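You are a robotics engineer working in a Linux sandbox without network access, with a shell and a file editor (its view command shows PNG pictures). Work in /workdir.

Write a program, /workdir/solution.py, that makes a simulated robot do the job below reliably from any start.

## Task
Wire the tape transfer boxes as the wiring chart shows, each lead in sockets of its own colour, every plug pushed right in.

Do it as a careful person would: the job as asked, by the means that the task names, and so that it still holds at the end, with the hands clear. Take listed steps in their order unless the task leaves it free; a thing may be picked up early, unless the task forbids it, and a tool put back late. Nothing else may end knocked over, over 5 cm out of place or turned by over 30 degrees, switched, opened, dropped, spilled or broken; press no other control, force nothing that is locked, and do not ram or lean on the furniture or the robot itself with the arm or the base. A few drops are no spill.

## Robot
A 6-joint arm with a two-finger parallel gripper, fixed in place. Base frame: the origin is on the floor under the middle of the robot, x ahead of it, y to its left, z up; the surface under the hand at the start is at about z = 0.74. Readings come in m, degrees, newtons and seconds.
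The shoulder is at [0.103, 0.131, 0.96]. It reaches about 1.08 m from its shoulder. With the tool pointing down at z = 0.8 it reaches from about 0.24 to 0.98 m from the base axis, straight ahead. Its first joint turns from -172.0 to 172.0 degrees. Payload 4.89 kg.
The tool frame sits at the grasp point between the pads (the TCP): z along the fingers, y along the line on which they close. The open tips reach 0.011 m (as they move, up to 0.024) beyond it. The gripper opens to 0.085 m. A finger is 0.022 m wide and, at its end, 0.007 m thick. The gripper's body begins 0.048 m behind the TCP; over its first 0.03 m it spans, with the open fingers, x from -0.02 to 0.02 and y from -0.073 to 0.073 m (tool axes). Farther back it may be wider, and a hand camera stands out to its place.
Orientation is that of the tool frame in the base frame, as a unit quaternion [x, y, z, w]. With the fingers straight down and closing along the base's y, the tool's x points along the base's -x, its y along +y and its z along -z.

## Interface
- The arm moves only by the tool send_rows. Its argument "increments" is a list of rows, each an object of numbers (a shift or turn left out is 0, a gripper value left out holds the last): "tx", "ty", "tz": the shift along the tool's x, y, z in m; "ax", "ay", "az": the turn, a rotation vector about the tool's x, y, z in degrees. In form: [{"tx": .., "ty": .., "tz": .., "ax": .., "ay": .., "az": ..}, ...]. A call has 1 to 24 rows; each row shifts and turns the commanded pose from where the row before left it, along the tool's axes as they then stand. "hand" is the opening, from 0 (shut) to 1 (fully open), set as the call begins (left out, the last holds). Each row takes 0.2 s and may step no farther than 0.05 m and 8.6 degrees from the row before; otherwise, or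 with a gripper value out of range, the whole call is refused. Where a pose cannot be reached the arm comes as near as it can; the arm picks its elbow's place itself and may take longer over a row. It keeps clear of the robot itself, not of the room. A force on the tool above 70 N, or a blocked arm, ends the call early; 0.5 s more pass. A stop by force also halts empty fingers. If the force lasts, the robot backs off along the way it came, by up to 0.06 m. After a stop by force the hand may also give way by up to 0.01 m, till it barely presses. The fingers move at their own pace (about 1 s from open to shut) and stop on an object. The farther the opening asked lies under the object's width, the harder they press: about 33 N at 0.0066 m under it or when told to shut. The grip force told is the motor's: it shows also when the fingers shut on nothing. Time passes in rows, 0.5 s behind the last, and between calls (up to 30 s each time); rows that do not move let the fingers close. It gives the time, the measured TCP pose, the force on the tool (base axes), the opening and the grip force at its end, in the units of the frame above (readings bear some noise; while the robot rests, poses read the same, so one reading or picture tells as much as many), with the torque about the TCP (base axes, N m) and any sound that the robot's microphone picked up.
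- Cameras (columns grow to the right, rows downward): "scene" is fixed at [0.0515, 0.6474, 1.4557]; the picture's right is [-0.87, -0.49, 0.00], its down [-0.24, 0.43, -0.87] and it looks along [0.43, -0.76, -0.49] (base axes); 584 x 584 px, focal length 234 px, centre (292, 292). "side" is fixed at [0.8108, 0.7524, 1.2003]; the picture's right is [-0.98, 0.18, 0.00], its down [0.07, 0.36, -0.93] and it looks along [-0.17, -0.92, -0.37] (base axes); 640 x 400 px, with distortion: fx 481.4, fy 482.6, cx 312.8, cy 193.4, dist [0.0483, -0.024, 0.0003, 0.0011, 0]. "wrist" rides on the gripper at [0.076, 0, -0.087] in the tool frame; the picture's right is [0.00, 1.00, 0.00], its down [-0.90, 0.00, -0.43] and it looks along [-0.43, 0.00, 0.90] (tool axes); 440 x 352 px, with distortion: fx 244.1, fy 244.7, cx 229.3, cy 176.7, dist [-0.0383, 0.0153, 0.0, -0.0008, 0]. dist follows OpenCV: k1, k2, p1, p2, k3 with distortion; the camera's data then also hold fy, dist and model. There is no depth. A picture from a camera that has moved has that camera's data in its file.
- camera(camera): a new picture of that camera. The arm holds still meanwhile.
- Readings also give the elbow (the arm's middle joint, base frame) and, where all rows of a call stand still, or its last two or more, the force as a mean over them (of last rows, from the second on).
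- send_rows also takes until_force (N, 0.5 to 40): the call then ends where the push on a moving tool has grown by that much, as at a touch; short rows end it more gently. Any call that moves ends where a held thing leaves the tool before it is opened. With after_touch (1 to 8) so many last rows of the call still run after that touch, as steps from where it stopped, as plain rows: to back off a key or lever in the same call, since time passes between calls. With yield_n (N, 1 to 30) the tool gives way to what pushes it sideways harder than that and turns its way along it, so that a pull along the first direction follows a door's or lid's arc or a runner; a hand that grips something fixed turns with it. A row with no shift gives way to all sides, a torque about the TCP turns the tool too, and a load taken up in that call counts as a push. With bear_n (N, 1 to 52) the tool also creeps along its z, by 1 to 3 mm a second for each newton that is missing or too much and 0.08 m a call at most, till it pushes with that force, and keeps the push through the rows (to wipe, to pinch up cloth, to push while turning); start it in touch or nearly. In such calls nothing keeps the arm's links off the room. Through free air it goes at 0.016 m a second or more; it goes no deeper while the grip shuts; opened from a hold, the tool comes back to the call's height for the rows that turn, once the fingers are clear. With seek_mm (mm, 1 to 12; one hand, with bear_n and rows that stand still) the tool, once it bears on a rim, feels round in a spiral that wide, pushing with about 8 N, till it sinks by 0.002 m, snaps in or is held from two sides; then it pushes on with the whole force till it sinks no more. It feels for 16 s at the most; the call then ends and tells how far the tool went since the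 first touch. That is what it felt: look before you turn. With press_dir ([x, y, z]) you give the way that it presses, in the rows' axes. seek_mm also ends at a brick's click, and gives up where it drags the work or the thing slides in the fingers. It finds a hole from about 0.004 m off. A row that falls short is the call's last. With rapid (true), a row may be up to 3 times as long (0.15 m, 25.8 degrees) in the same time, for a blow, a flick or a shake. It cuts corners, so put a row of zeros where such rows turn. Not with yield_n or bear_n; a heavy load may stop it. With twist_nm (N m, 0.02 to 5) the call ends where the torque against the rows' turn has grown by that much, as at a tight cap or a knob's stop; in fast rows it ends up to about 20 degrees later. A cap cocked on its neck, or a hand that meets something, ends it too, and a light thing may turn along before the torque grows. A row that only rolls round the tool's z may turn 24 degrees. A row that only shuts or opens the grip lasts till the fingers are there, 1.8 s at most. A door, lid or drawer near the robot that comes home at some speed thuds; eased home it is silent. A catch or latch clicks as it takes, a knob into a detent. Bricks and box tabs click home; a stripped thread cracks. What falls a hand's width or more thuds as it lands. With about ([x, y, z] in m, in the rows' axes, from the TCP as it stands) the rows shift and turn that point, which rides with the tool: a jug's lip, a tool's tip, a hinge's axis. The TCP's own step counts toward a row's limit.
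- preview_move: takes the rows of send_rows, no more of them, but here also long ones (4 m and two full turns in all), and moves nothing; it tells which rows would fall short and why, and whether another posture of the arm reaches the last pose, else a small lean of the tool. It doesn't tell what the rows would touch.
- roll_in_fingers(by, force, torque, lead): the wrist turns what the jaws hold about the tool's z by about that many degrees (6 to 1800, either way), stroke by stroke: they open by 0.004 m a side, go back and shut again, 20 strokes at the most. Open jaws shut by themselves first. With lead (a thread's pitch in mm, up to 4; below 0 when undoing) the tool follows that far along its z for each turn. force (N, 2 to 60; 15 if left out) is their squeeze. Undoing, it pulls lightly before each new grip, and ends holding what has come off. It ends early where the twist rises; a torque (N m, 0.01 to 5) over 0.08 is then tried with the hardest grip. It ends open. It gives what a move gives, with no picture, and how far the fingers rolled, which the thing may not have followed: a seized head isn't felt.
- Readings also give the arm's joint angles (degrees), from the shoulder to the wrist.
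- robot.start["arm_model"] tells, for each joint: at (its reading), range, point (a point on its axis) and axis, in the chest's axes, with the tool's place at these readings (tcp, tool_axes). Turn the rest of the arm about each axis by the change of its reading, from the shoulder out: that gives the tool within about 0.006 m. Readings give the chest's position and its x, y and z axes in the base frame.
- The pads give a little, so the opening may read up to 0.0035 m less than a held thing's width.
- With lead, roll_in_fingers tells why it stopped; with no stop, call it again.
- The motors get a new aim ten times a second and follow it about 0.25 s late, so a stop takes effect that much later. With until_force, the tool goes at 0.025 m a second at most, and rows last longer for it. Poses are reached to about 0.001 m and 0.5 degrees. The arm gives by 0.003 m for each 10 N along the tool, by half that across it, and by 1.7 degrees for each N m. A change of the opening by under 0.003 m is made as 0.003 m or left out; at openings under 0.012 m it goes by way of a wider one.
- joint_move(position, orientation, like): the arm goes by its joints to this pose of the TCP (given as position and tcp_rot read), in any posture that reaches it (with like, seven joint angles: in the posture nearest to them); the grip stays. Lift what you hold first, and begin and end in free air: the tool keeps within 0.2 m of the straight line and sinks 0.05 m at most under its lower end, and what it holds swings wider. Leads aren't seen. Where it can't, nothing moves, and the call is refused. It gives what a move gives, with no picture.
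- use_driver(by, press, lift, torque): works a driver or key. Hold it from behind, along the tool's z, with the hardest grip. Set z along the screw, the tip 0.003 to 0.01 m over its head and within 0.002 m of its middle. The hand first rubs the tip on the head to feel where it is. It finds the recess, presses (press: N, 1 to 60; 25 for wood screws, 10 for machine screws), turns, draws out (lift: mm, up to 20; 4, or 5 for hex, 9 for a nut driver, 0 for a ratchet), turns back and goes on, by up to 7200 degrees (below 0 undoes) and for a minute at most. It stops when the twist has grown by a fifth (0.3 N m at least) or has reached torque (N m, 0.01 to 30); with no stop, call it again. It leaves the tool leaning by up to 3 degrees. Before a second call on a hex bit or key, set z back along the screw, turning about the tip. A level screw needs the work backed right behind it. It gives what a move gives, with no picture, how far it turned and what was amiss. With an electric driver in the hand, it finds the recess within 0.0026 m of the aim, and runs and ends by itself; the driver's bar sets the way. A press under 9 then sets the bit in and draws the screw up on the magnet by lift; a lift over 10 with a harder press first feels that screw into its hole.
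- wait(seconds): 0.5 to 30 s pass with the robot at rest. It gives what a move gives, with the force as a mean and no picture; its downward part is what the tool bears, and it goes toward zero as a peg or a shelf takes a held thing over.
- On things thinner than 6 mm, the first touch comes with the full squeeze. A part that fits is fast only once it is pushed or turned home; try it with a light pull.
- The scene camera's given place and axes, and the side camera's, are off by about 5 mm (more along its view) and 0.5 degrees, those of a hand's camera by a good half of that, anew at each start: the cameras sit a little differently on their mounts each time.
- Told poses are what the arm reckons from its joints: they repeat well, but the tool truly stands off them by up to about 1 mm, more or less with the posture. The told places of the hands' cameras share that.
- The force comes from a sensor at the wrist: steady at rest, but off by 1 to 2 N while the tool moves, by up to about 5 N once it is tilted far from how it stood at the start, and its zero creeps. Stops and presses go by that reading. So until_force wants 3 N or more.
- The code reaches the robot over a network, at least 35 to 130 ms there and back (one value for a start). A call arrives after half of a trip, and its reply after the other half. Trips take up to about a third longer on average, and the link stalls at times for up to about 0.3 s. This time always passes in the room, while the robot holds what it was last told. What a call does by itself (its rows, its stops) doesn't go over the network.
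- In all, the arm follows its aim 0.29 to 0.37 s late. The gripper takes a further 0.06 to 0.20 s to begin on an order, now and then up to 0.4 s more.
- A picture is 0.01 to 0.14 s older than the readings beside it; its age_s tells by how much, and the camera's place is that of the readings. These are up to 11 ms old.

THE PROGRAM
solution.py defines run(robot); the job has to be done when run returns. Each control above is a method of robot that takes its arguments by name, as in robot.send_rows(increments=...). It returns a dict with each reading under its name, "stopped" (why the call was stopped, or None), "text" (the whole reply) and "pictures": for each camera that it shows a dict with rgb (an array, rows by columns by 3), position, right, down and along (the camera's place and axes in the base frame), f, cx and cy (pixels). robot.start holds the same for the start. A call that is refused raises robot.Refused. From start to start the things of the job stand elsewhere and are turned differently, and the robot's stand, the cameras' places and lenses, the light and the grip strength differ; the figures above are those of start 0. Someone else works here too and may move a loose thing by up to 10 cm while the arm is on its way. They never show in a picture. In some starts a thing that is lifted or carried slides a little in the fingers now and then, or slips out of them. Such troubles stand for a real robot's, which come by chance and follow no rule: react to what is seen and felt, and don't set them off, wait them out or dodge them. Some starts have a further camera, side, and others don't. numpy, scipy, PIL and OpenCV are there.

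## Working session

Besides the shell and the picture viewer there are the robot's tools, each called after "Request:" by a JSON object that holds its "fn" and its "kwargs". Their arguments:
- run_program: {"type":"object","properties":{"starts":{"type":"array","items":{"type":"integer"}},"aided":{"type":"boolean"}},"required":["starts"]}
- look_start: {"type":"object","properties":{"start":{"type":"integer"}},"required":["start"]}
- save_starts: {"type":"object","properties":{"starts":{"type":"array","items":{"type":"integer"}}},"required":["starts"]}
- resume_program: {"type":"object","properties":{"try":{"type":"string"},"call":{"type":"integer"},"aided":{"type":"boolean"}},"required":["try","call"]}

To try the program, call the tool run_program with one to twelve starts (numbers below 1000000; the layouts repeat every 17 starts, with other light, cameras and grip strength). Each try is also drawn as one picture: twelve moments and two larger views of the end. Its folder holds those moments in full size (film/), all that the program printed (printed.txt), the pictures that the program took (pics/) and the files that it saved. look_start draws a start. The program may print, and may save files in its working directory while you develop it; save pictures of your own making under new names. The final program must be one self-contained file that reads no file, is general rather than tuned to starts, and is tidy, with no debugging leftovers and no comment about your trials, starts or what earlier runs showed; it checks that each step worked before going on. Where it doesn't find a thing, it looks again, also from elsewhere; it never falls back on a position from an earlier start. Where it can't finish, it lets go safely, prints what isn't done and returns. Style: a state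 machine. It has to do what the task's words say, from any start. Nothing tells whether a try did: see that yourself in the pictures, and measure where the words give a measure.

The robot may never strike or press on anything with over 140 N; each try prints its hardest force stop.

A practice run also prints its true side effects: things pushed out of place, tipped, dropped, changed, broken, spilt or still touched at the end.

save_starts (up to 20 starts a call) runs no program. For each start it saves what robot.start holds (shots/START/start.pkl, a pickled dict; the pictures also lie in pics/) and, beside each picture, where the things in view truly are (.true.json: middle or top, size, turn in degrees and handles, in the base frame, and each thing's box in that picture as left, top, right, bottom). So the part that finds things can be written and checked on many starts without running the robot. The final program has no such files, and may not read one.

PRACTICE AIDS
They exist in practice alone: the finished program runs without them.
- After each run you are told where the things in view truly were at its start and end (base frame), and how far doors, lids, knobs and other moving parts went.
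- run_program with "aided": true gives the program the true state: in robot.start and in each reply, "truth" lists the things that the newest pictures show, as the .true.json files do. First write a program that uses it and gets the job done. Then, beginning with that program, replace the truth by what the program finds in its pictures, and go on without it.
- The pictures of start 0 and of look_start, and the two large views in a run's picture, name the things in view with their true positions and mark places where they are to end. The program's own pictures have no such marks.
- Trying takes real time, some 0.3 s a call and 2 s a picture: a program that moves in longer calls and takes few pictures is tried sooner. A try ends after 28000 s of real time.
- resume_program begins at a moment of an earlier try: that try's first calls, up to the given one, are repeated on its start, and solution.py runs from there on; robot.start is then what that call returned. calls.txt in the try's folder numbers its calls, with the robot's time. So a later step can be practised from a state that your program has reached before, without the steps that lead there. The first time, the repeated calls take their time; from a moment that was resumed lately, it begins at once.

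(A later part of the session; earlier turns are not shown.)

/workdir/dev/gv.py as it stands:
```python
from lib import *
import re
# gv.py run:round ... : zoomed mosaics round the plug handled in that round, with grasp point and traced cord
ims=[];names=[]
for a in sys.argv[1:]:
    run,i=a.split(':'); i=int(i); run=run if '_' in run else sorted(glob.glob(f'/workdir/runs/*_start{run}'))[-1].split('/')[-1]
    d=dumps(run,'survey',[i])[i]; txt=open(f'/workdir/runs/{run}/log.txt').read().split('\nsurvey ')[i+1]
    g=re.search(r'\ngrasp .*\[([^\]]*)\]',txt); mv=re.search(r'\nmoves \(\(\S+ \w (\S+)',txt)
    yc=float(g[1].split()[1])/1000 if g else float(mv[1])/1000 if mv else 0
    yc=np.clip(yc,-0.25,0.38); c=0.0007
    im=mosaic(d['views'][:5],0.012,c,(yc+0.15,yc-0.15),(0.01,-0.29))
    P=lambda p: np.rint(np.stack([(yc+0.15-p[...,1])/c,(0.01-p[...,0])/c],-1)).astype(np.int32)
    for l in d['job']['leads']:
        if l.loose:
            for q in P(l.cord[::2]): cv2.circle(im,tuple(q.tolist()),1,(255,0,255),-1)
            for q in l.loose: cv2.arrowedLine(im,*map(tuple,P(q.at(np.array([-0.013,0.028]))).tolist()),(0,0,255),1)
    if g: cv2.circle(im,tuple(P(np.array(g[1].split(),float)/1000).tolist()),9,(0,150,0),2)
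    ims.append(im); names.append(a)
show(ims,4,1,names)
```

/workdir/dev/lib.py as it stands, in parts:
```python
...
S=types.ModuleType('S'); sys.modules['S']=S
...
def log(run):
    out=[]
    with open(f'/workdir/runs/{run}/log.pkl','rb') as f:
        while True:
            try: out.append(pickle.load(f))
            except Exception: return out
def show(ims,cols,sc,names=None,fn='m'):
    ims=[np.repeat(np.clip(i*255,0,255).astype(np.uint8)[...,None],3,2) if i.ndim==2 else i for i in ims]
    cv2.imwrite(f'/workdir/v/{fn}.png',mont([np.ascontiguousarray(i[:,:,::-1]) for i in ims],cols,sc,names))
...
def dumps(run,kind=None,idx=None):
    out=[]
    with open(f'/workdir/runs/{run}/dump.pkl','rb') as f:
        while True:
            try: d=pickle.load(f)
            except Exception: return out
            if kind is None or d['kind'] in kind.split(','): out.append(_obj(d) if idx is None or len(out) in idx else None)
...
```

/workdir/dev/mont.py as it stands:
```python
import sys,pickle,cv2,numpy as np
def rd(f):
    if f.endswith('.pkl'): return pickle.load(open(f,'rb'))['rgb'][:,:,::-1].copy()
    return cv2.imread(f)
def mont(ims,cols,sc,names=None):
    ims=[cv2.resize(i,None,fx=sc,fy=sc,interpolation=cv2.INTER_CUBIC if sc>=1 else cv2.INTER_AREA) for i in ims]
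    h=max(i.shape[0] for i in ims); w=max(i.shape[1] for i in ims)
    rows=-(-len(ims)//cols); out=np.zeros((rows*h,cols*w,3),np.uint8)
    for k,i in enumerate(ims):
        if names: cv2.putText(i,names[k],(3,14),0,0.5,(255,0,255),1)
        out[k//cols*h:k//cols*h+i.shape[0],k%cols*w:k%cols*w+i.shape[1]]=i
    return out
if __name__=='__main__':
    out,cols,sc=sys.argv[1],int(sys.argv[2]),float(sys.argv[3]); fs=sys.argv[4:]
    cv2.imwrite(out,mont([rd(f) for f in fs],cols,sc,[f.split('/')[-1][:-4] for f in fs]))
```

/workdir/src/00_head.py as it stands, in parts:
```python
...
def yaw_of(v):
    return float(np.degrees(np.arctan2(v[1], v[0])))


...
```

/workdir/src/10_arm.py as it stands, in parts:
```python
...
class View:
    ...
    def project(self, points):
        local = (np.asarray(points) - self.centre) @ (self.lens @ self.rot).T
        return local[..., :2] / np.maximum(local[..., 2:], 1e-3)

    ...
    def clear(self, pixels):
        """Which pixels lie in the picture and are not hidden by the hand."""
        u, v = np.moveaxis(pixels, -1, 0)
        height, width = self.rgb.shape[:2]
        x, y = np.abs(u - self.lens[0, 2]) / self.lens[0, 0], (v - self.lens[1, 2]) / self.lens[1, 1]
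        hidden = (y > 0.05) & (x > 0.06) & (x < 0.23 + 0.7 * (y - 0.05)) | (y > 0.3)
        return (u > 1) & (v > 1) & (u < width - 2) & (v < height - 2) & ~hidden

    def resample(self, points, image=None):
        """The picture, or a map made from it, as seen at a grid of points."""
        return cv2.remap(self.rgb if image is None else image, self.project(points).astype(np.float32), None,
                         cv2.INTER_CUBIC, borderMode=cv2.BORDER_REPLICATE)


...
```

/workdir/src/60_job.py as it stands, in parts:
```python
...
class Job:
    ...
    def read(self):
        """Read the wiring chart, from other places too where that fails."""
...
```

View /workdir/v/m.png

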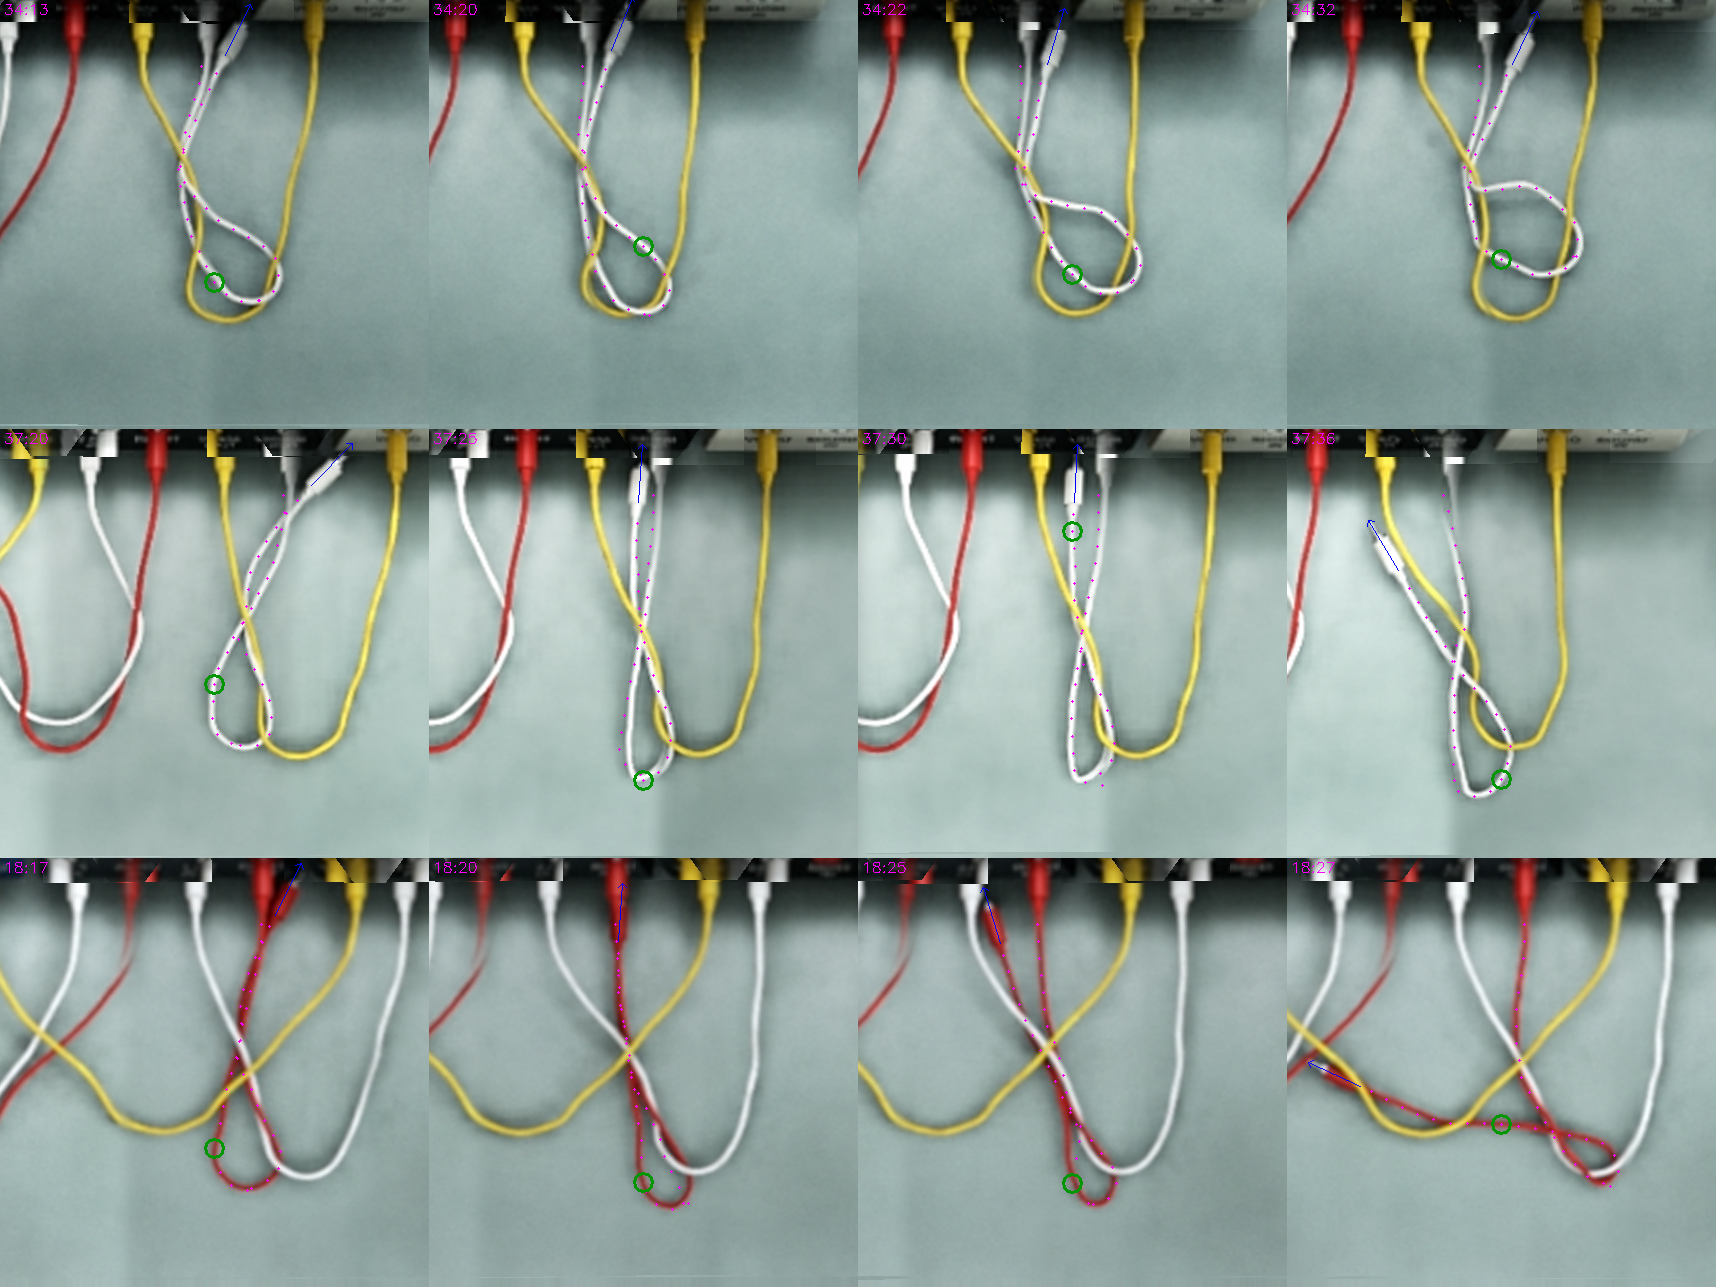

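```bash
cd /workdir; python dev/lg.py 014_start29 15 15 v | cut -c1-200 | tail -12; python dev/lg.py 014_start34 33 33 v | cut -c1-200 | tail -9; python dev/lg.py 014_start37 37 37 v | cut -c1-170 | tail -6; grep -h "contact" runs/014_start37/log.txt | cut -c1-90 | head -16; cd dev; python - <<'E'
from lib import *
L=log('014_start34')
for i,(n,k,o) in enumerate(L):
    if i and o.get('stopped') and 'as much as was asked' not in o['stopped'] and 'sank' not in o['stopped']: print(i,n,{a:b for a,b in k.items() if a!='increments'},len(k['increments']),o['stopped'][:200],o['contact_force'],o['position'])
for r in ('014_start34','014_start37','014_start18','014_start25'):
    print(r,[(i,o['heard']) for i,(n,k,o) in enumerate(log(r)) if o.get('heard') and o['heard']!='snap'])
E
```

```text
grasp True False 0.024 0.009272 15 [ -69.09 -163.22 4.33] 0 -9.272
touch True -1.056 [-0.06 0.01 -2.56]
grip 12.4 41.5 [-0.2 0. -0.1]
carried True 0 12.4 [-0.4 -0.1 -0.6] None
 enter 15 tip [ 5.48 -0.33 -0.18] F [-6.8 -0.39 -1.3 ] open 12.4 None {'snap': 10}
 push 15 tip [12.1 -0.6 2.1] F [ 5.5 -0.71 1.4 ] open 12.4 None {'snap': 10}
 felt 4.1 [0.2 0.1 0. ]
press 1013 556
 contact [-37.51 -0.12 -0.33] F [-1.1 0.3 0.7] open 7.7 stopped in row 5: the force on the tool chang {'snap': 10}
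 pressed [-31.49 -0.27 -3.31] F [-0.2 -0.2 -0.2] open 7.7 None {'snap': 10}
 contact [-33.08 -0.19 0.36] F [-3.3 1.1 0.1] open 7.7 stopped in row 6: the force on the tool chang {'snap': 10}
real 1456
carried True 0 12.3 [-0.99 0. 0.4 ] None
 enter 15 tip [ 5.87 -0.02 0.4 ] F [-4.03 1.91 -0.2 ] open 12.3 None {'snap': 15}
 push 15 tip [12.74 -0.19 1.41] F [2.48 0.35 2. ] open 12.3 None {'snap': 15}
 felt 2.686 [0. 0. 0.]
press 1844 1086
 contact [-36.54 0.29 -0.66] F [-2.83 -0.28 0.3 ] open 7.9 stopped in row 6: the force on the tool chang {'snap': 15}
 pressed [-28.56 0.6 -3.64] F [-0.35 0.07 0.2 ] open 7.9 None {'snap': 16}
 contact [-32.41 0.24 1.35] F [-3.61 -0.49 0.9 ] open 7.9 stopped in row 7: the force on the tool chang {'snap': 16}
real 2470
press 13 home False snap False
press 1851 1035
 contact [-37.2 -0.03 -0.01] F [0.85 1.7 0.8 ] open 9.1 stopped in row 5: the force on the tool chang {'snap': 15}
 pressed [-27.98 0.46 -3.53] F [1.2 1.77 1. ] open 8.8 None {'snap': 15}
 contact [-32.48 -0.08 1.07] F [-2.12 1.27 1.9 ] open 8.8 stopped in row 7: the force on the tool chang {'snap': 15}
real 2596
  contact [-31.75   0.8   -1.56] F [-1.27  0.57  1.  ] open 8.1 stopped in row 9: the forc
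  contact [-27.79   0.44  -0.15] F [-1.41  0.99  0.9 ] open 8.1 stopped in row 10: the for
  contact [-28.23  -0.07  -0.56] F [-0.85  1.56  1.6 ] open 8.8 stopped in row 10: the for
  contact [-28.12   0.33  -0.38] F [-0.71  1.84  1.5 ] open 8.1 stopped in row 10: the for
  contact [-28.06   0.28  -0.56] F [-0.07  1.06  1.  ] open 8.1 stopped in row 10: the for
  contact [-27.97   0.02  -0.09] F [-0.35  1.48  0.9 ] open 9.1 stopped in row 10: the for
  contact [-28.25   0.63   0.27] F [-0.64  1.77  0.8 ] open 8.8 stopped in row 10: the for
  contact [-27.99   0.33  -1.3 ] F [-0.57  1.84  0.9 ] open 8.1 stopped in row 10: the for
  contact [-27.87  -0.06  -0.77] F [0.21 1.2  1.  ] open 9.1 stopped in row 10: the force 
  contact [-27.85  -0.39  -0.01] F [-0.64  1.77  1.  ] open 8.8 stopped in row 10: the for
  contact [-28.03   0.2   -0.6 ] F [-0.14  2.26  1.4 ] open 8.1 stopped in row 10: the for
  contact [-28.24  -0.11  -0.56] F [-0.85  2.12  1.2 ] open 9.1 stopped in row 10: the for
  contact [-27.95   0.42  -0.42] F [-0.85  1.7   0.4 ] open 8.8 stopped in row 10: the for
  contact [-27.97   0.3   -1.1 ] F [0.35 2.05 0.9 ] open 8.1 stopped in row 10: the force 
  contact [-27.87  -0.25  -0.91] F [-0.07  1.91  1.2 ] open 9.6 stopped in row 10: the for
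  contact [-22.37   0.66  -0.2 ] F [0.78 1.63 0.7 ] open 8.8 None {'snap': 15}
144 send_rows {} 4 stopped in row 1: the force on the tool passed its limit at 70 N (the readings are from after the stop); the commanded pose is now the measured one [-0.2, 0.3, 2.0] [0.4686, -0.4436, 0.8031]
014_start34 []
014_start37 [(906, 'pop')]
014_start18 []
014_start25 [(240, 'thud')]
```

```bash
cd /workdir/dev; cat > pu.py <<'E'
from lib import *
# pu.py run socket.. : raw calls of the insertions
run=sys.argv[1]; L=log(run)
for d in dumps(run,'front'):
    j=d['job']; k=j['socket']
    if str(k) not in sys.argv[2:]: continue
    A,O=d['arm']['axes'],d['arm']['origin']; print('socket',k,j['sockets'][k]*1000)
    for i in range(d['n']+1,d['n']+6):
        n,kw,o=L[i]
        if n!='send_rows': break
        R=A.T@S.Rotation.from_quat(o['tcp_rot']).as_matrix(); p=A.T@(np.array(o['position'])-O)
        tip=p+R@(j['held_at']+S.PLUG_TIP*j['held_axis'])-j['sockets'][k]
        print('  ',i,len(kw['increments']),{a:(round(b,2) if a!='press_dir' else '') for a,b in kw.items() if a!='increments'},np.round(tip*1000,1),np.round(A.T@o['contact_force'],1),np.round(A.T@o['wrist_torque'],2),str(o['stopped'])[:18],o.get('heard'))
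E
python pu.py 014_start34 14 12; python pu.py 014_start29 15; python pu.py 014_start18 14 15;  python pu.py 014_start22 3 15; python - <<'E'
from lib import *
d=[d for d in dumps('014_start29','front') if d['job']['socket']==15][0]
ims=[cv2.resize(d['views'][0].rgb,None,fx=1.6,fy=1.6)]
ims.append(cv2.resize(cv2.imread(sorted(glob.glob('/workdir/runs/014_start29/pics/*'))[10])[:,:,::-1],None,fx=1.6,fy=1.6) if 0 else cv2.resize(cv2.imread([f for f in sorted(glob.glob('/workdir/runs/014_start29/pics/*wrist.png'))][5])[:,:,::-1],None,fx=1.6,fy=1.6))
show(ims,2,1)
E
```

```text
socket 12 [   0.065 -132.062   40.   ]
   114 7 {'until_force': 9} [ 5.2 -0.2 -0.1] [-5.4  0.4  0.8] [ 0.01 -0.01  0.  ] None None
   115 9 {'until_force': 27, 'yield_n': 1.5} [15.7 -0.2 -1.1] [-20.9   1.8   3.3] [-0.04  0.32 -0.05] None snap
   116 4 {} [15.7 -0.3 -0.7] [ 0.8  2.8 -1.6] [-0.05 -0.11 -0.03] None None
   117 1 {'hand': 0.24} [14.   0.  -0.4] [-0.4  0.6 -0.6] [-0.06 -0.08 -0.05] None None
   118 3 {} [ 3.8 -0.5 50.8] [-0.3  0.1  0. ] [-0.   -0.04 -0.02] None None
socket 14 [  -0.04  -256.033   40.   ]
   141 7 {'until_force': 9} [ 4.4 -0.1 -0.1] [-1.3  0.6 -0.7] [-0.04 -0.13 -0.03] stopped in row 7:  None
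   142 10 {'bear_n': 12, 'seek_mm': 5, 'press_dir': ''} [9.6 0.2 2.2] [-1.2  0.4 -0.7] [-0.11 -0.09 -0.06] stopped in row 10: None
   143 6 {'until_force': 27, 'yield_n': 1.5} [15.7  0.2  5. ] [-20.4  -1.8  -9.4] [-0.15  0.5  -0.04] None snap
   144 4 {} [16.6  0.3  5.6] [-0.4  0.1  2. ] [-0.06 -0.16 -0.03] stopped in row 1:  None
   145 1 {'hand': 0.24} [16.6  0.2  4.3] [-1.5  0.1 -1.4] [-0.02 -0.15 -0.01] None None
socket 15 [   0.023 -300.095   40.   ]
   552 7 {'until_force': 9} [ 5.5 -0.3 -0.2] [-6.8 -0.4 -1.3] [ 0.08 -0.24 -0.08] None None
   553 9 {'until_force': 27, 'yield_n': 1.5} [12.3 -0.5  2.2] [-4.1  0.4  1.8] [-0.23 -1.62 -0.12] stopped in row 9:  None
   554 2 {} [12.1 -0.6  2.1] [ 5.5 -0.7  1.4] [-0.14 -0.66 -0.08] None None
   555 1 {'hand': 0.24} [12.1 -0.5  2.1] [-0.6 -0.2 -0.4] [-0.01 -0.1   0.  ] None None
   556 3 {} [-0.  -0.5 51.2] [ 0.4  0.1 -0.8] [-0.03  0.02 -0.01] None None
socket 15 [   0.147 -300.087   40.   ]
   451 7 {'until_force': 9} [ 5.4 -0.6  0.2] [-6.7 -3.2  2.1] [ 0.04 -0.11 -0.02] None None
   452 9 {'until_force': 27, 'yield_n': 1.5} [13.5 -0.7  1.2] [-0.1 -0.9  0.2] [ 0.18 -0.06  0.09] stopped in row 9:  snap
   453 2 {} [13.4 -0.7  1.2] [ 2.8 -1.1  3.2] [ 0.18 -0.13  0.08] None None
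   454 1 {'hand': 0.24} [13.4 -0.7  1.2] [ 0.1 -1.3  0. ] [0.18 0.01 0.08] None None
   455 3 {} [ 2.9 -0.6 52.2] [ 0.3 -1.1 -0.2] [0.18 0.01 0.06] None None
socket 14 [   0.101 -256.238   40.   ]
   564 7 {'until_force': 9} [ 5.4 -0.3 -0.4] [-6.  -2.9 -0.8] [ 0.01 -0.27  0.02] None None
   565 9 {'until_force': 27, 'yield_n': 1.5} [12.7 -0.4  1. ] [-0.8 -1.6  1.9] [ 0.13 -0.04  0.09] stopped in row 9:  snap
   566 2 {} [12.6 -0.4  1. ] [-0.6 -1.6  1.8] [ 0.17 -0.08  0.1 ] None None
   567 1 {'hand': 0.24} [12.5 -0.3 -0.1] [ 0.2 -1.2 -0.2] [0.16 0.01 0.09] None None
   568 3 {} [ 1.8 -0.3 53.1] [ 0.2 -1.3 -0.7] [ 0.19 -0.02  0.08] None None
socket 15 [  -0.236 -299.87    40.   ]
   257 7 {'until_force': 9} [ 6.2  0.3 -0.2] [-3.9  0.1  0. ] [ 0.04 -0.31  0.05] None None
   258 8 {'until_force': 27, 'yield_n': 1.5} [16.4  0.3  1.8] [-26.7   0.6   1.4] [ 0.02 -1.22 -0.01] None snap
   259 4 {} [16.3  0.3  3.1] [ 8.1  2.1 -0.8] [-0.03 -0.55  0.04] None None
   260 1 {'hand': 0.24} [16.2  0.4  3. ] [-0.6  0.2  0.2] [-0.04 -0.12  0.01] None None
   261 3 {} [ 3.3  0.5 53.6] [-0.6  0.4  0. ] [-0.06 -0.12 -0.01] None None
socket 3 [  0.364 298.756  40.   ]
   637 7 {'until_force': 9} [5.3 0.5 1.3] [-6.4  0.6  1.9] [-0.1  -0.16 -0.02] None None
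   638 9 {'until_force': 27, 'yield_n': 1.5} [ 8.6  0.1 -0.3] [-1.7  0.1  0.3] [-0.06 -0.19  0.01] stopped in row 9:  None
   639 2 {} [ 8.5  0.2 -0.2] [ 2.1  1.2 -0.2] [-0.02 -0.29  0.02] None None
   640 1 {'hand': 0.24} [ 7.5  0.2 -0.4] [-0.7  0.3  0.1] [-0.04 -0.13  0.01] None None
   641 3 {} [-2.9  0.4 50.7] [-0.8  0.3 -0.3] [-0.05 -0.16  0.  ] None None
```

View /workdir/v/m.png

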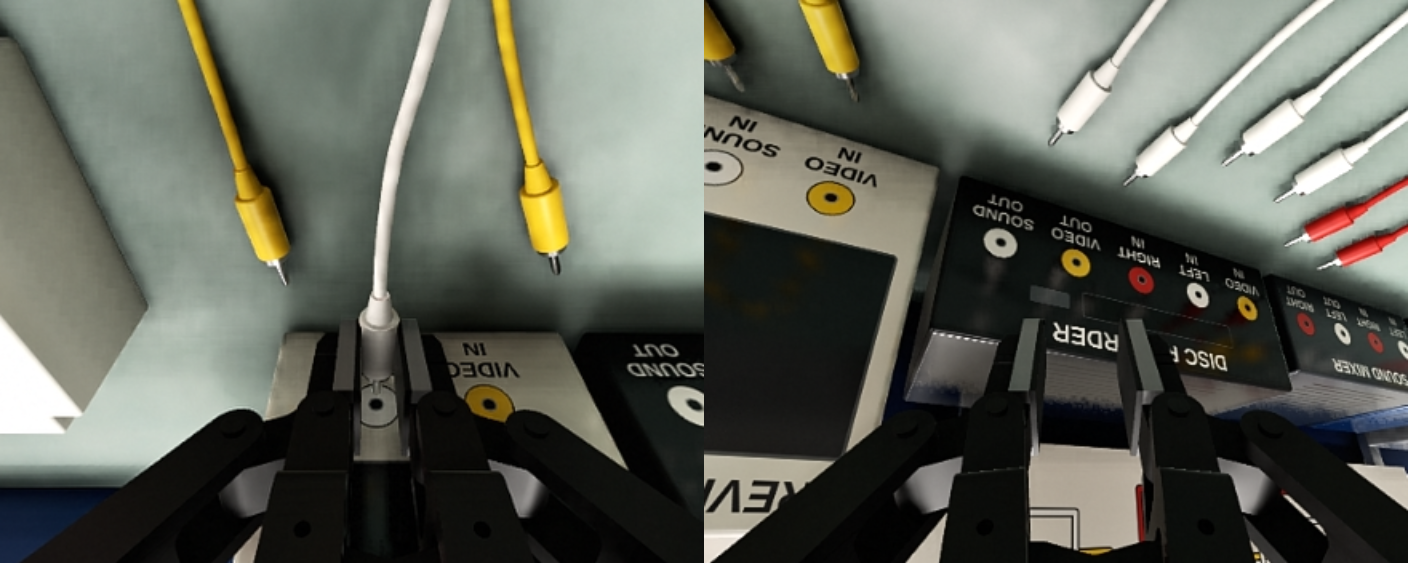

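```bash
cd /workdir/dev; python gv.py 25:6 25:7 25:8 25:12 25:19 25:20 25:21 25:22 25:23 37:37 29:12 18:10; python - <<'E'
from lib import *
L=log('014_start25'); d=dumps('014_start25','survey',[7])[7]; A,O=d['arm']['axes'],d['arm']['origin']
for i in range(228,243):
    n,kw,o=L[i]
    if n=='send_rows': print(i,len(kw['increments']),{a:round(b,2) for a,b in kw.items() if a!='increments'},np.round(A.T@(np.array(o['position'])-O)*1000),np.round(A.T@o['contact_force'],1),o['opening'],str(o['stopped'])[:18],o.get('heard'))
E
cd ..; python dev/lg.py 014_start25 21 21 v | cut -c1-200 | tail -7
```

```text
229 14 {'hand': 0.28} [-83. 124.  82.] [0.7 1.1 1. ] 0.0241 None None
230 9 {'until_force': 5} [-82. 124.  44.] [0.3 1.1 1.3] 0.0241 None None
231 6 {'until_force': 3} [-82. 124.  27.] [1.3 1.4 0.6] 0.0241 None None
232 1 {} [-82. 124.  29.] [0.6 1.3 0.9] 0.0241 None None
233 1 {'hand': 0.0} [-82. 124.  29.] [0.6 1.6 0.6] 0.0119 None None
234 24 {'until_force': 10} [-178.  177.   36.] [1.1 0.8 0.6] 0.0119 None None
235 11 {'until_force': 10} [-226.  204.   36.] [2.  1.4 0.4] 0.0119 None None
236 5 {'until_force': 3} [-226.  204.   28.] [1.5 1.8 2.1] 0.0119 stopped in row 5:  None
237 1 {} [-225.  204.   29.] [1.6 1.3 2.2] 0.0119 None None
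238 1 {'hand': 0.23} [-225.  204.   29.] [1.1 1.3 2. ] 0.0209 None None
239 4 {} [-236.  204.  109.] [1.3 1.3 0.1] 0.0209 None None
240 14 {'hand': 0.28} [-89. 329. 303.] [0.4 1.4 1.5] 0.0235 None thud
242 3 {'hand': 0.28} [-89. 241. 314.] [-0.4  0.4  0.6] 0.0235 None None
plug white [-125.02 -105.1 5.55] 59.94 3.75 ([-124.29 -105.42 4.58] 57.44 -2.251 0.7993)
grasp True False 0.024 0.05744 15 [-124.29 -105.42 4.58] 0 57.44
touch True -0.705 [-0.16 -0.07 -2.2 ]
grip 11.9 43.2 [0.99 1.7 1.2 ]
carried False 0 11.9 [ 0.28 1.56 -0.9 ] stopped in row 22: the force on the tool changed by as much as was asked; the commanded pose now lies on the row's line, as far along as the tool got
spot [-150. -121.42 6. ] 45 False
shifted stopped in row 6: the force on the tool changed by as much as was asked; the commanded pose now lies on the row's line, as far along as the tool got 11.9
```

View /workdir/v/m.png

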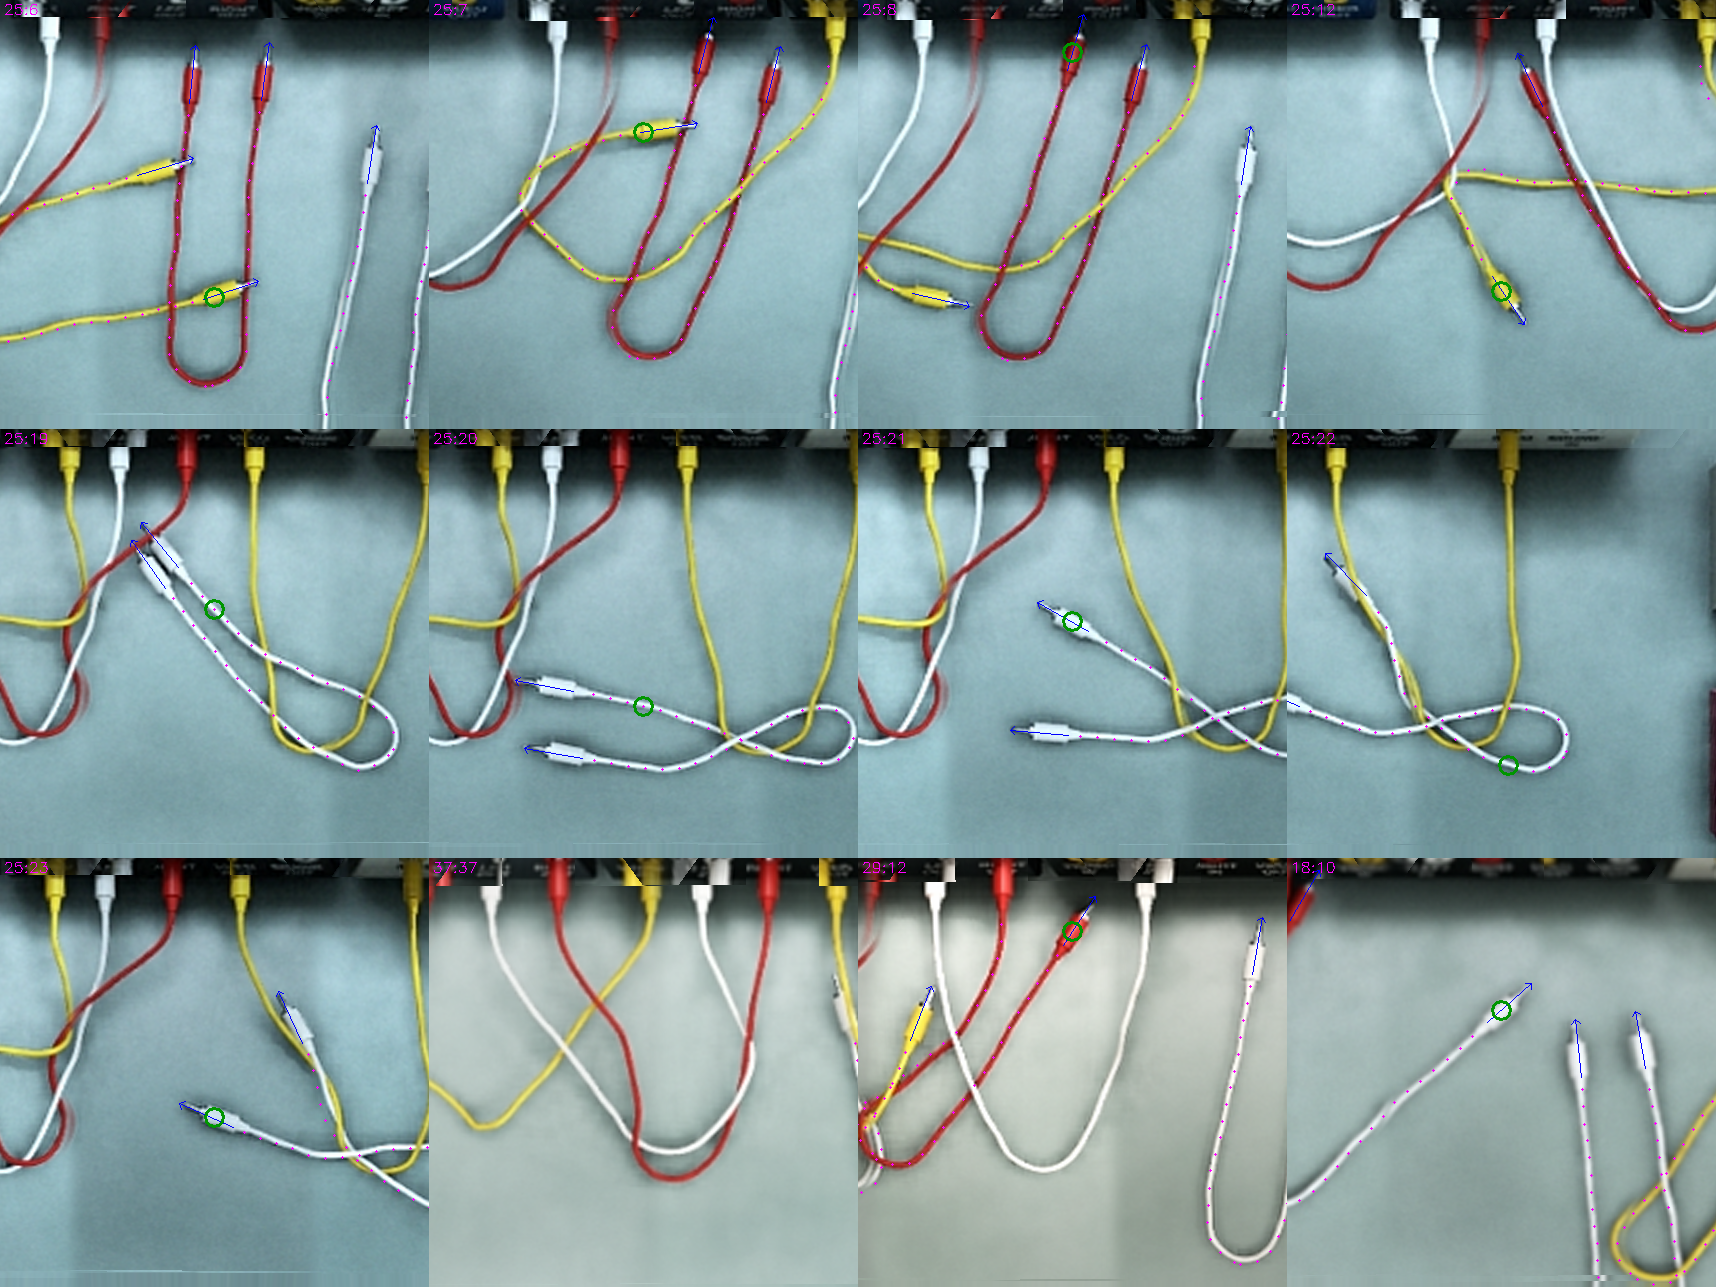

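```bash
cd /workdir/dev; cat > ca.py <<'E'
from lib import *
# ca.py run from to : raw calls in the bench frame
run=sys.argv[1]; L=log(run); d=dumps(run,'survey',[0])[0]; A,O=d['arm']['axes'],d['arm']['origin']
for i in range(int(sys.argv[2]),min(len(L),int(sys.argv[3])+1)):
    n,kw,o=L[i]
    if n=='send_rows':
        R=A.T@S.Rotation.from_quat(o['tcp_rot']).as_matrix()
        print(i,len(kw['increments']),' '.join(f'{a[:5]}={b:.2g}' for a,b in kw.items() if a not in('increments','press_dir')),np.round((A.T@(np.array(o['position'])-O)+R@S.GRIP_AT)*1000),'yaw',round(S.yaw_of(R[:,1])-90),np.round(A.T@o['contact_force'],1),np.round(A.T@o['wrist_torque'],1),round(o['opening']*1000,1),str(o['stopped'])[:18],o.get('heard') or '')
E
python ca.py 014_start25 668 679; python ca.py 014_start37 896 907; python ca.py 014_start34 408 416
```

```text
668 5 until=3 [-124. -105.    4.] yaw 57 [0.8 1.4 1.6] [-0.3  0.1 -0. ] 24.4 stopped in row 5:  
669 1  [-124. -106.    5.] yaw 57 [1.1 1.6 1. ] [-0.3  0.2 -0. ] 24.4 None 
670 1 hand=0 [-124. -106.    5.] yaw 57 [1.  1.7 1.2] [-0.3  0.2 -0. ] 11.9 None 
671 24 until=12 [-114. -155.   66.] yaw 43 [ 0.9  1.8 -0.6] [-0.2  0.1 -0. ] 11.9 None 
672 24 until=12 [ -93. -252.   66.] yaw 14 [ 0.3  1.6 -0.9] [-0.2  0.  -0.1] 11.9 stopped in row 22: 
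674 24 until=10 [ -96. -241.   66.] yaw 15 [-6.  25.8  1.4] [0.2 0.1 0. ] 11.9 stopped in row 6:  
675 22 until=3 [ -95. -246.   57.] yaw 15 [ 0.4  0.7 -0.7] [-0.1  0.1 -0. ] 11.9 stopped in row 5:  
676 1  [ -95. -245.   58.] yaw 15 [ 0.1  0.4 -0.2] [-0.1  0.  -0. ] 11.9 None 
677 1 hand=0.23 [ -95. -245.   58.] yaw 15 [-0.4  0.4 -0.1] [-0.1 -0.  -0.1] 20.0 None 
678 2  [-106. -246.   89.] yaw 15 [ 0.6  0.8 -0.5] [-0.1  0.1 -0.1] 20.0 None 
679 6 hand=0.28 [ -92. -270.  294.] yaw 0 [0.6 2.1 0.2] [-0.3  0.1  0. ] 24.1 None 
897 16 hand=0.24 [-237. -216.   61.] yaw -31 [1.2 2.2 0.8] [-0.3  0.2 -0. ] 20.0 None 
898 11 until=5 [-234. -216.   15.] yaw -31 [1.1 1.5 1.5] [-0.2  0.2 -0. ] 20.0 None 
899 6 until=3 [-235. -217.    5.] yaw -31 [1.1 1.8 1.9] [-0.2  0.2 -0. ] 20.0 stopped in row 6:  
900 1  [-235. -216.    6.] yaw -31 [1.4 1.6 0.5] [-0.2  0.2 -0. ] 20.0 None 
901 1 hand=0 [-235. -217.    6.] yaw -31 [1.7 1.8 0.6] [-0.2  0.2 -0. ] 2.3 None 
902 11 until=10 [-257. -201.   15.] yaw -31 [5.7 1.8 1.2] [-0.2  0.  -0.1] 2.3 stopped in row 11: 
903 5 until=3 [-256. -202.    7.] yaw -31 [6.8 2.  1. ] [-0.2  0.  -0.1] 2.3 stopped in row 5:  
904 1  [-257. -202.    8.] yaw -31 [8.3 2.2 1.2] [-0.2  0.1 -0.1] 2.3 None 
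905 1 hand=0.12 [-255. -202.    8.] yaw -31 [1.8 1.9 0. ] [-0.2  0.1 -0.1] 10.4 None 
906 4  [-269. -202.   88.] yaw -31 [1.3 1.7 0.4] [-0.2  0.2 -0. ] 10.4 None pop
907 8 hand=0.28 [ -92. -268.  290.] yaw 0 [1.3 1.2 1. ] [-0.2  0.2  0. ] 24.4 None 
409 15 hand=0.14 [-186. -185.   61.] yaw 35 [-0.1  0.3 -0.1] [-0.  0.  0.] 12.1 None 
410 11 until=5 [-187. -186.   15.] yaw 35 [-0.1  0.2  0.1] [-0.  0.  0.] 12.1 None 
411 5 until=3 [-187. -186.    4.] yaw 35 [0.2 0.6 0.5] [-0.1  0.   0. ] 12.1 stopped in row 5:  
412 1  [-187. -185.    5.] yaw 35 [ 0.   0.3 -0.2] [-0.  0.  0.] 12.1 None 
413 1 hand=0 [-187. -185.    5.] yaw 35 [ 0.1  0.4 -0.3] [-0.1  0.   0. ] 2.9 None 
414 11 until=10 [-197. -195.   14.] yaw 35 [5.4 1.2 0.6] [-0.1 -0.1 -0.1] 2.9 stopped in row 8:  
415 5 until=3 [-196. -194.    9.] yaw 35 [6.2 1.1 1.2] [-0.1 -0.1 -0.1] 2.9 stopped in row 4:  
416 1  [-197. -194.   11.] yaw 35 [6.7 1.3 0.7] [-0.1 -0.2 -0.1] 2.9 None 
```

```bash
cd /workdir/dev; ls ../runs/014_start37/film | tail -4; python - <<'E'
from lib import *
d=dumps('014_start37','survey',[37])[37]
P=np.array([-0.03,-0.176,0.03])
vs=sorted([v for v in d['views'] if v.clear(v.project(P[None])).all()],key=lambda v:np.linalg.norm(v.centre-P))[:3]
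ims=[]
for v in vs:
    u,w=v.project(P).astype(int); ims.append(cv2.resize(cv2.getRectSubPix(v.rgb,(130,130),(float(u),float(w))),None,fx=3.4,fy=3.4,interpolation=cv2.INTER_CUBIC)[::-1,::-1])
f=sorted(glob.glob('/workdir/runs/014_start37/film/*'))[-1]; im=cv2.imread(f)[:,:,::-1]; print(im.shape); ims.append(cv2.resize(im,(442,442)))
show(ims,4,1); print(d['job']['unsure'])
E
python ca.py 014_start37 1022 1044
```

```text
08_1071s.png
09_1322s.png
10_1543s.png
11_1865s.png
(400, 640, 3)
{13}
1022 3 hand=0.24 [ -51. -176.   68.] yaw 0 [0.8 1.7 1.4] [-0.2  0.1  0. ] 20.3 None 
1023 9 until=5 [ -51. -176.   33.] yaw 0 [1.1 1.5 1. ] [-0.2  0.1  0. ] 20.3 None 
1024 1 hand=0.1 [ -51. -176.   33.] yaw 0 [1.  1.6 1.3] [-0.2  0.1  0. ] 8.8 None 
1025 10 until=8 [ -32. -175.   33.] yaw 0 [0.8 1.6 0.7] [-0.2  0.1  0. ] 8.8 None 
1026 1  [ -35. -176.   33.] yaw 0 [1.2 1.5 0.8] [-0.2  0.2  0. ] 8.8 None 
1027 1 hand=0.2 [ -35. -176.   33.] yaw 0 [1.4 1.6 0.8] [-0.2  0.2  0. ] 16.9 None 
1028 3  [ -45. -176.   88.] yaw 0 [1.6 1.6 0.4] [-0.2  0.2  0. ] 16.9 None 
1029 2 hand=0.24 [ -51. -176.   68.] yaw 0 [1.4 1.8 1.1] [-0.2  0.2  0. ] 19.5 None 
1030 9 until=5 [ -51. -176.   33.] yaw 0 [1.3 1.6 1.1] [-0.2  0.2  0. ] 19.5 None 
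1031 1 hand=0.1 [ -51. -176.   33.] yaw 0 [1.3 1.6 1.1] [-0.2  0.2  0. ] 7.5 None 
1032 10 until=8 [ -32. -176.   32.] yaw 0 [1.1 1.3 0.8] [-0.2  0.2  0. ] 7.5 None 
1033 1  [ -35. -177.   32.] yaw 0 [1.2 1.8 0.6] [-0.3  0.2  0. ] 7.5 None 
1034 1 hand=0.18 [ -35. -177.   32.] yaw 0 [1.1 1.7 0.5] [-0.2  0.1  0. ] 15.6 None 
1035 3  [ -45. -176.   89.] yaw 0 [1.3 1.8 0.1] [-0.2  0.2  0. ] 15.6 None 
1036 3 hand=0.24 [ -51. -256.   68.] yaw 0 [1.4 2.3 0.8] [-0.3  0.2  0. ] 19.5 None 
1037 8 until=5 [ -51. -256.   34.] yaw 0 [1.3 1.7 1.1] [-0.2  0.2  0. ] 19.5 None 
1038 1 hand=0.1 [ -51. -256.   34.] yaw 0 [1.1 1.9 1.3] [-0.3  0.1  0. ] 9.1 None 
1039 10 until=8 [ -47. -256.   33.] yaw 0 [0.8 1.7 0.8] [-0.2  0.1  0. ] 9.1 stopped in row 5:  
1040 11 until=38 yield=1.5 [ -36. -256.   29.] yaw 0 [-1.1  2.   1.3] [-0.3 -0.1 -0. ] 17.2 stopped in row 11: 
1041 2  [ -37. -256.   29.] yaw 0 [1.2 1.8 1. ] [-0.2  0.2  0. ] 8.8 None 
1042 3  [ -50. -256.   33.] yaw 0 [1.4 1.6 0.2] [-0.2  0.2  0. ] 8.8 None 
1043 10 until=8 [ -42. -256.   34.] yaw 0 [-2.1  1.3  1.9] [-0.2 -0.2  0. ] 8.8 stopped in row 7:  
```

View /workdir/v/m.png

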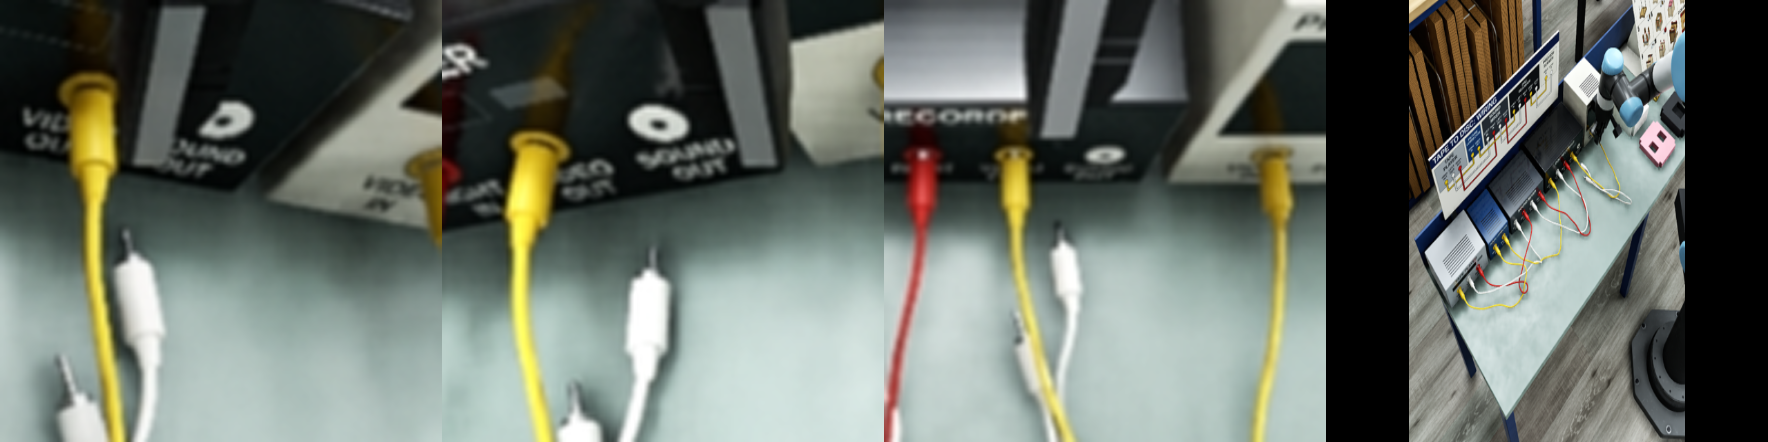

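```bash
cd /workdir/dev; cat > se.py <<'E'
from lib import *
# se.py run:round ... : strip along the seated plugs (z=40), with lines at the shoulder of a seated (green) and half-in plug (red)
ims=[]
for a in sys.argv[1:]:
    run,i=a.split(':'); run=run if '_' in run else sorted(glob.glob(f'/workdir/runs/*_start{run}'))[-1].split('/')[-1]
    n=open(f'/workdir/runs/{run}/log.txt').read().count('\nleads '); i=int(i)%n
    d=dumps(run,'survey',[i])[i]; c=0.0005; row=[]
    for k,s in enumerate(d['job']['sockets']):
        x,y=np.meshgrid(np.arange(0.002,-0.06,-c),s[1]+np.arange(0.02,-0.02,-c),indexing='ij'); P=np.stack([x,y,np.full_like(x,0.04)],-1)
        v=max(d['views'][:5],key=lambda v:v.clear(v.project(P)).mean()-abs(v.centre[1]-s[1]))
        im=v.resample(P); im[int(0.0295/c),:12]=(0,255,0); im[int(0.0395/c),:12]=(255,0,0); row.append(im)
    ims.append(np.hstack(row))
show(ims,1,1.3,sys.argv[1:])
E
python se.py 37:16 37:36 37:37 18:-1 22:-1 34:-1
```

```text
(no output)
```

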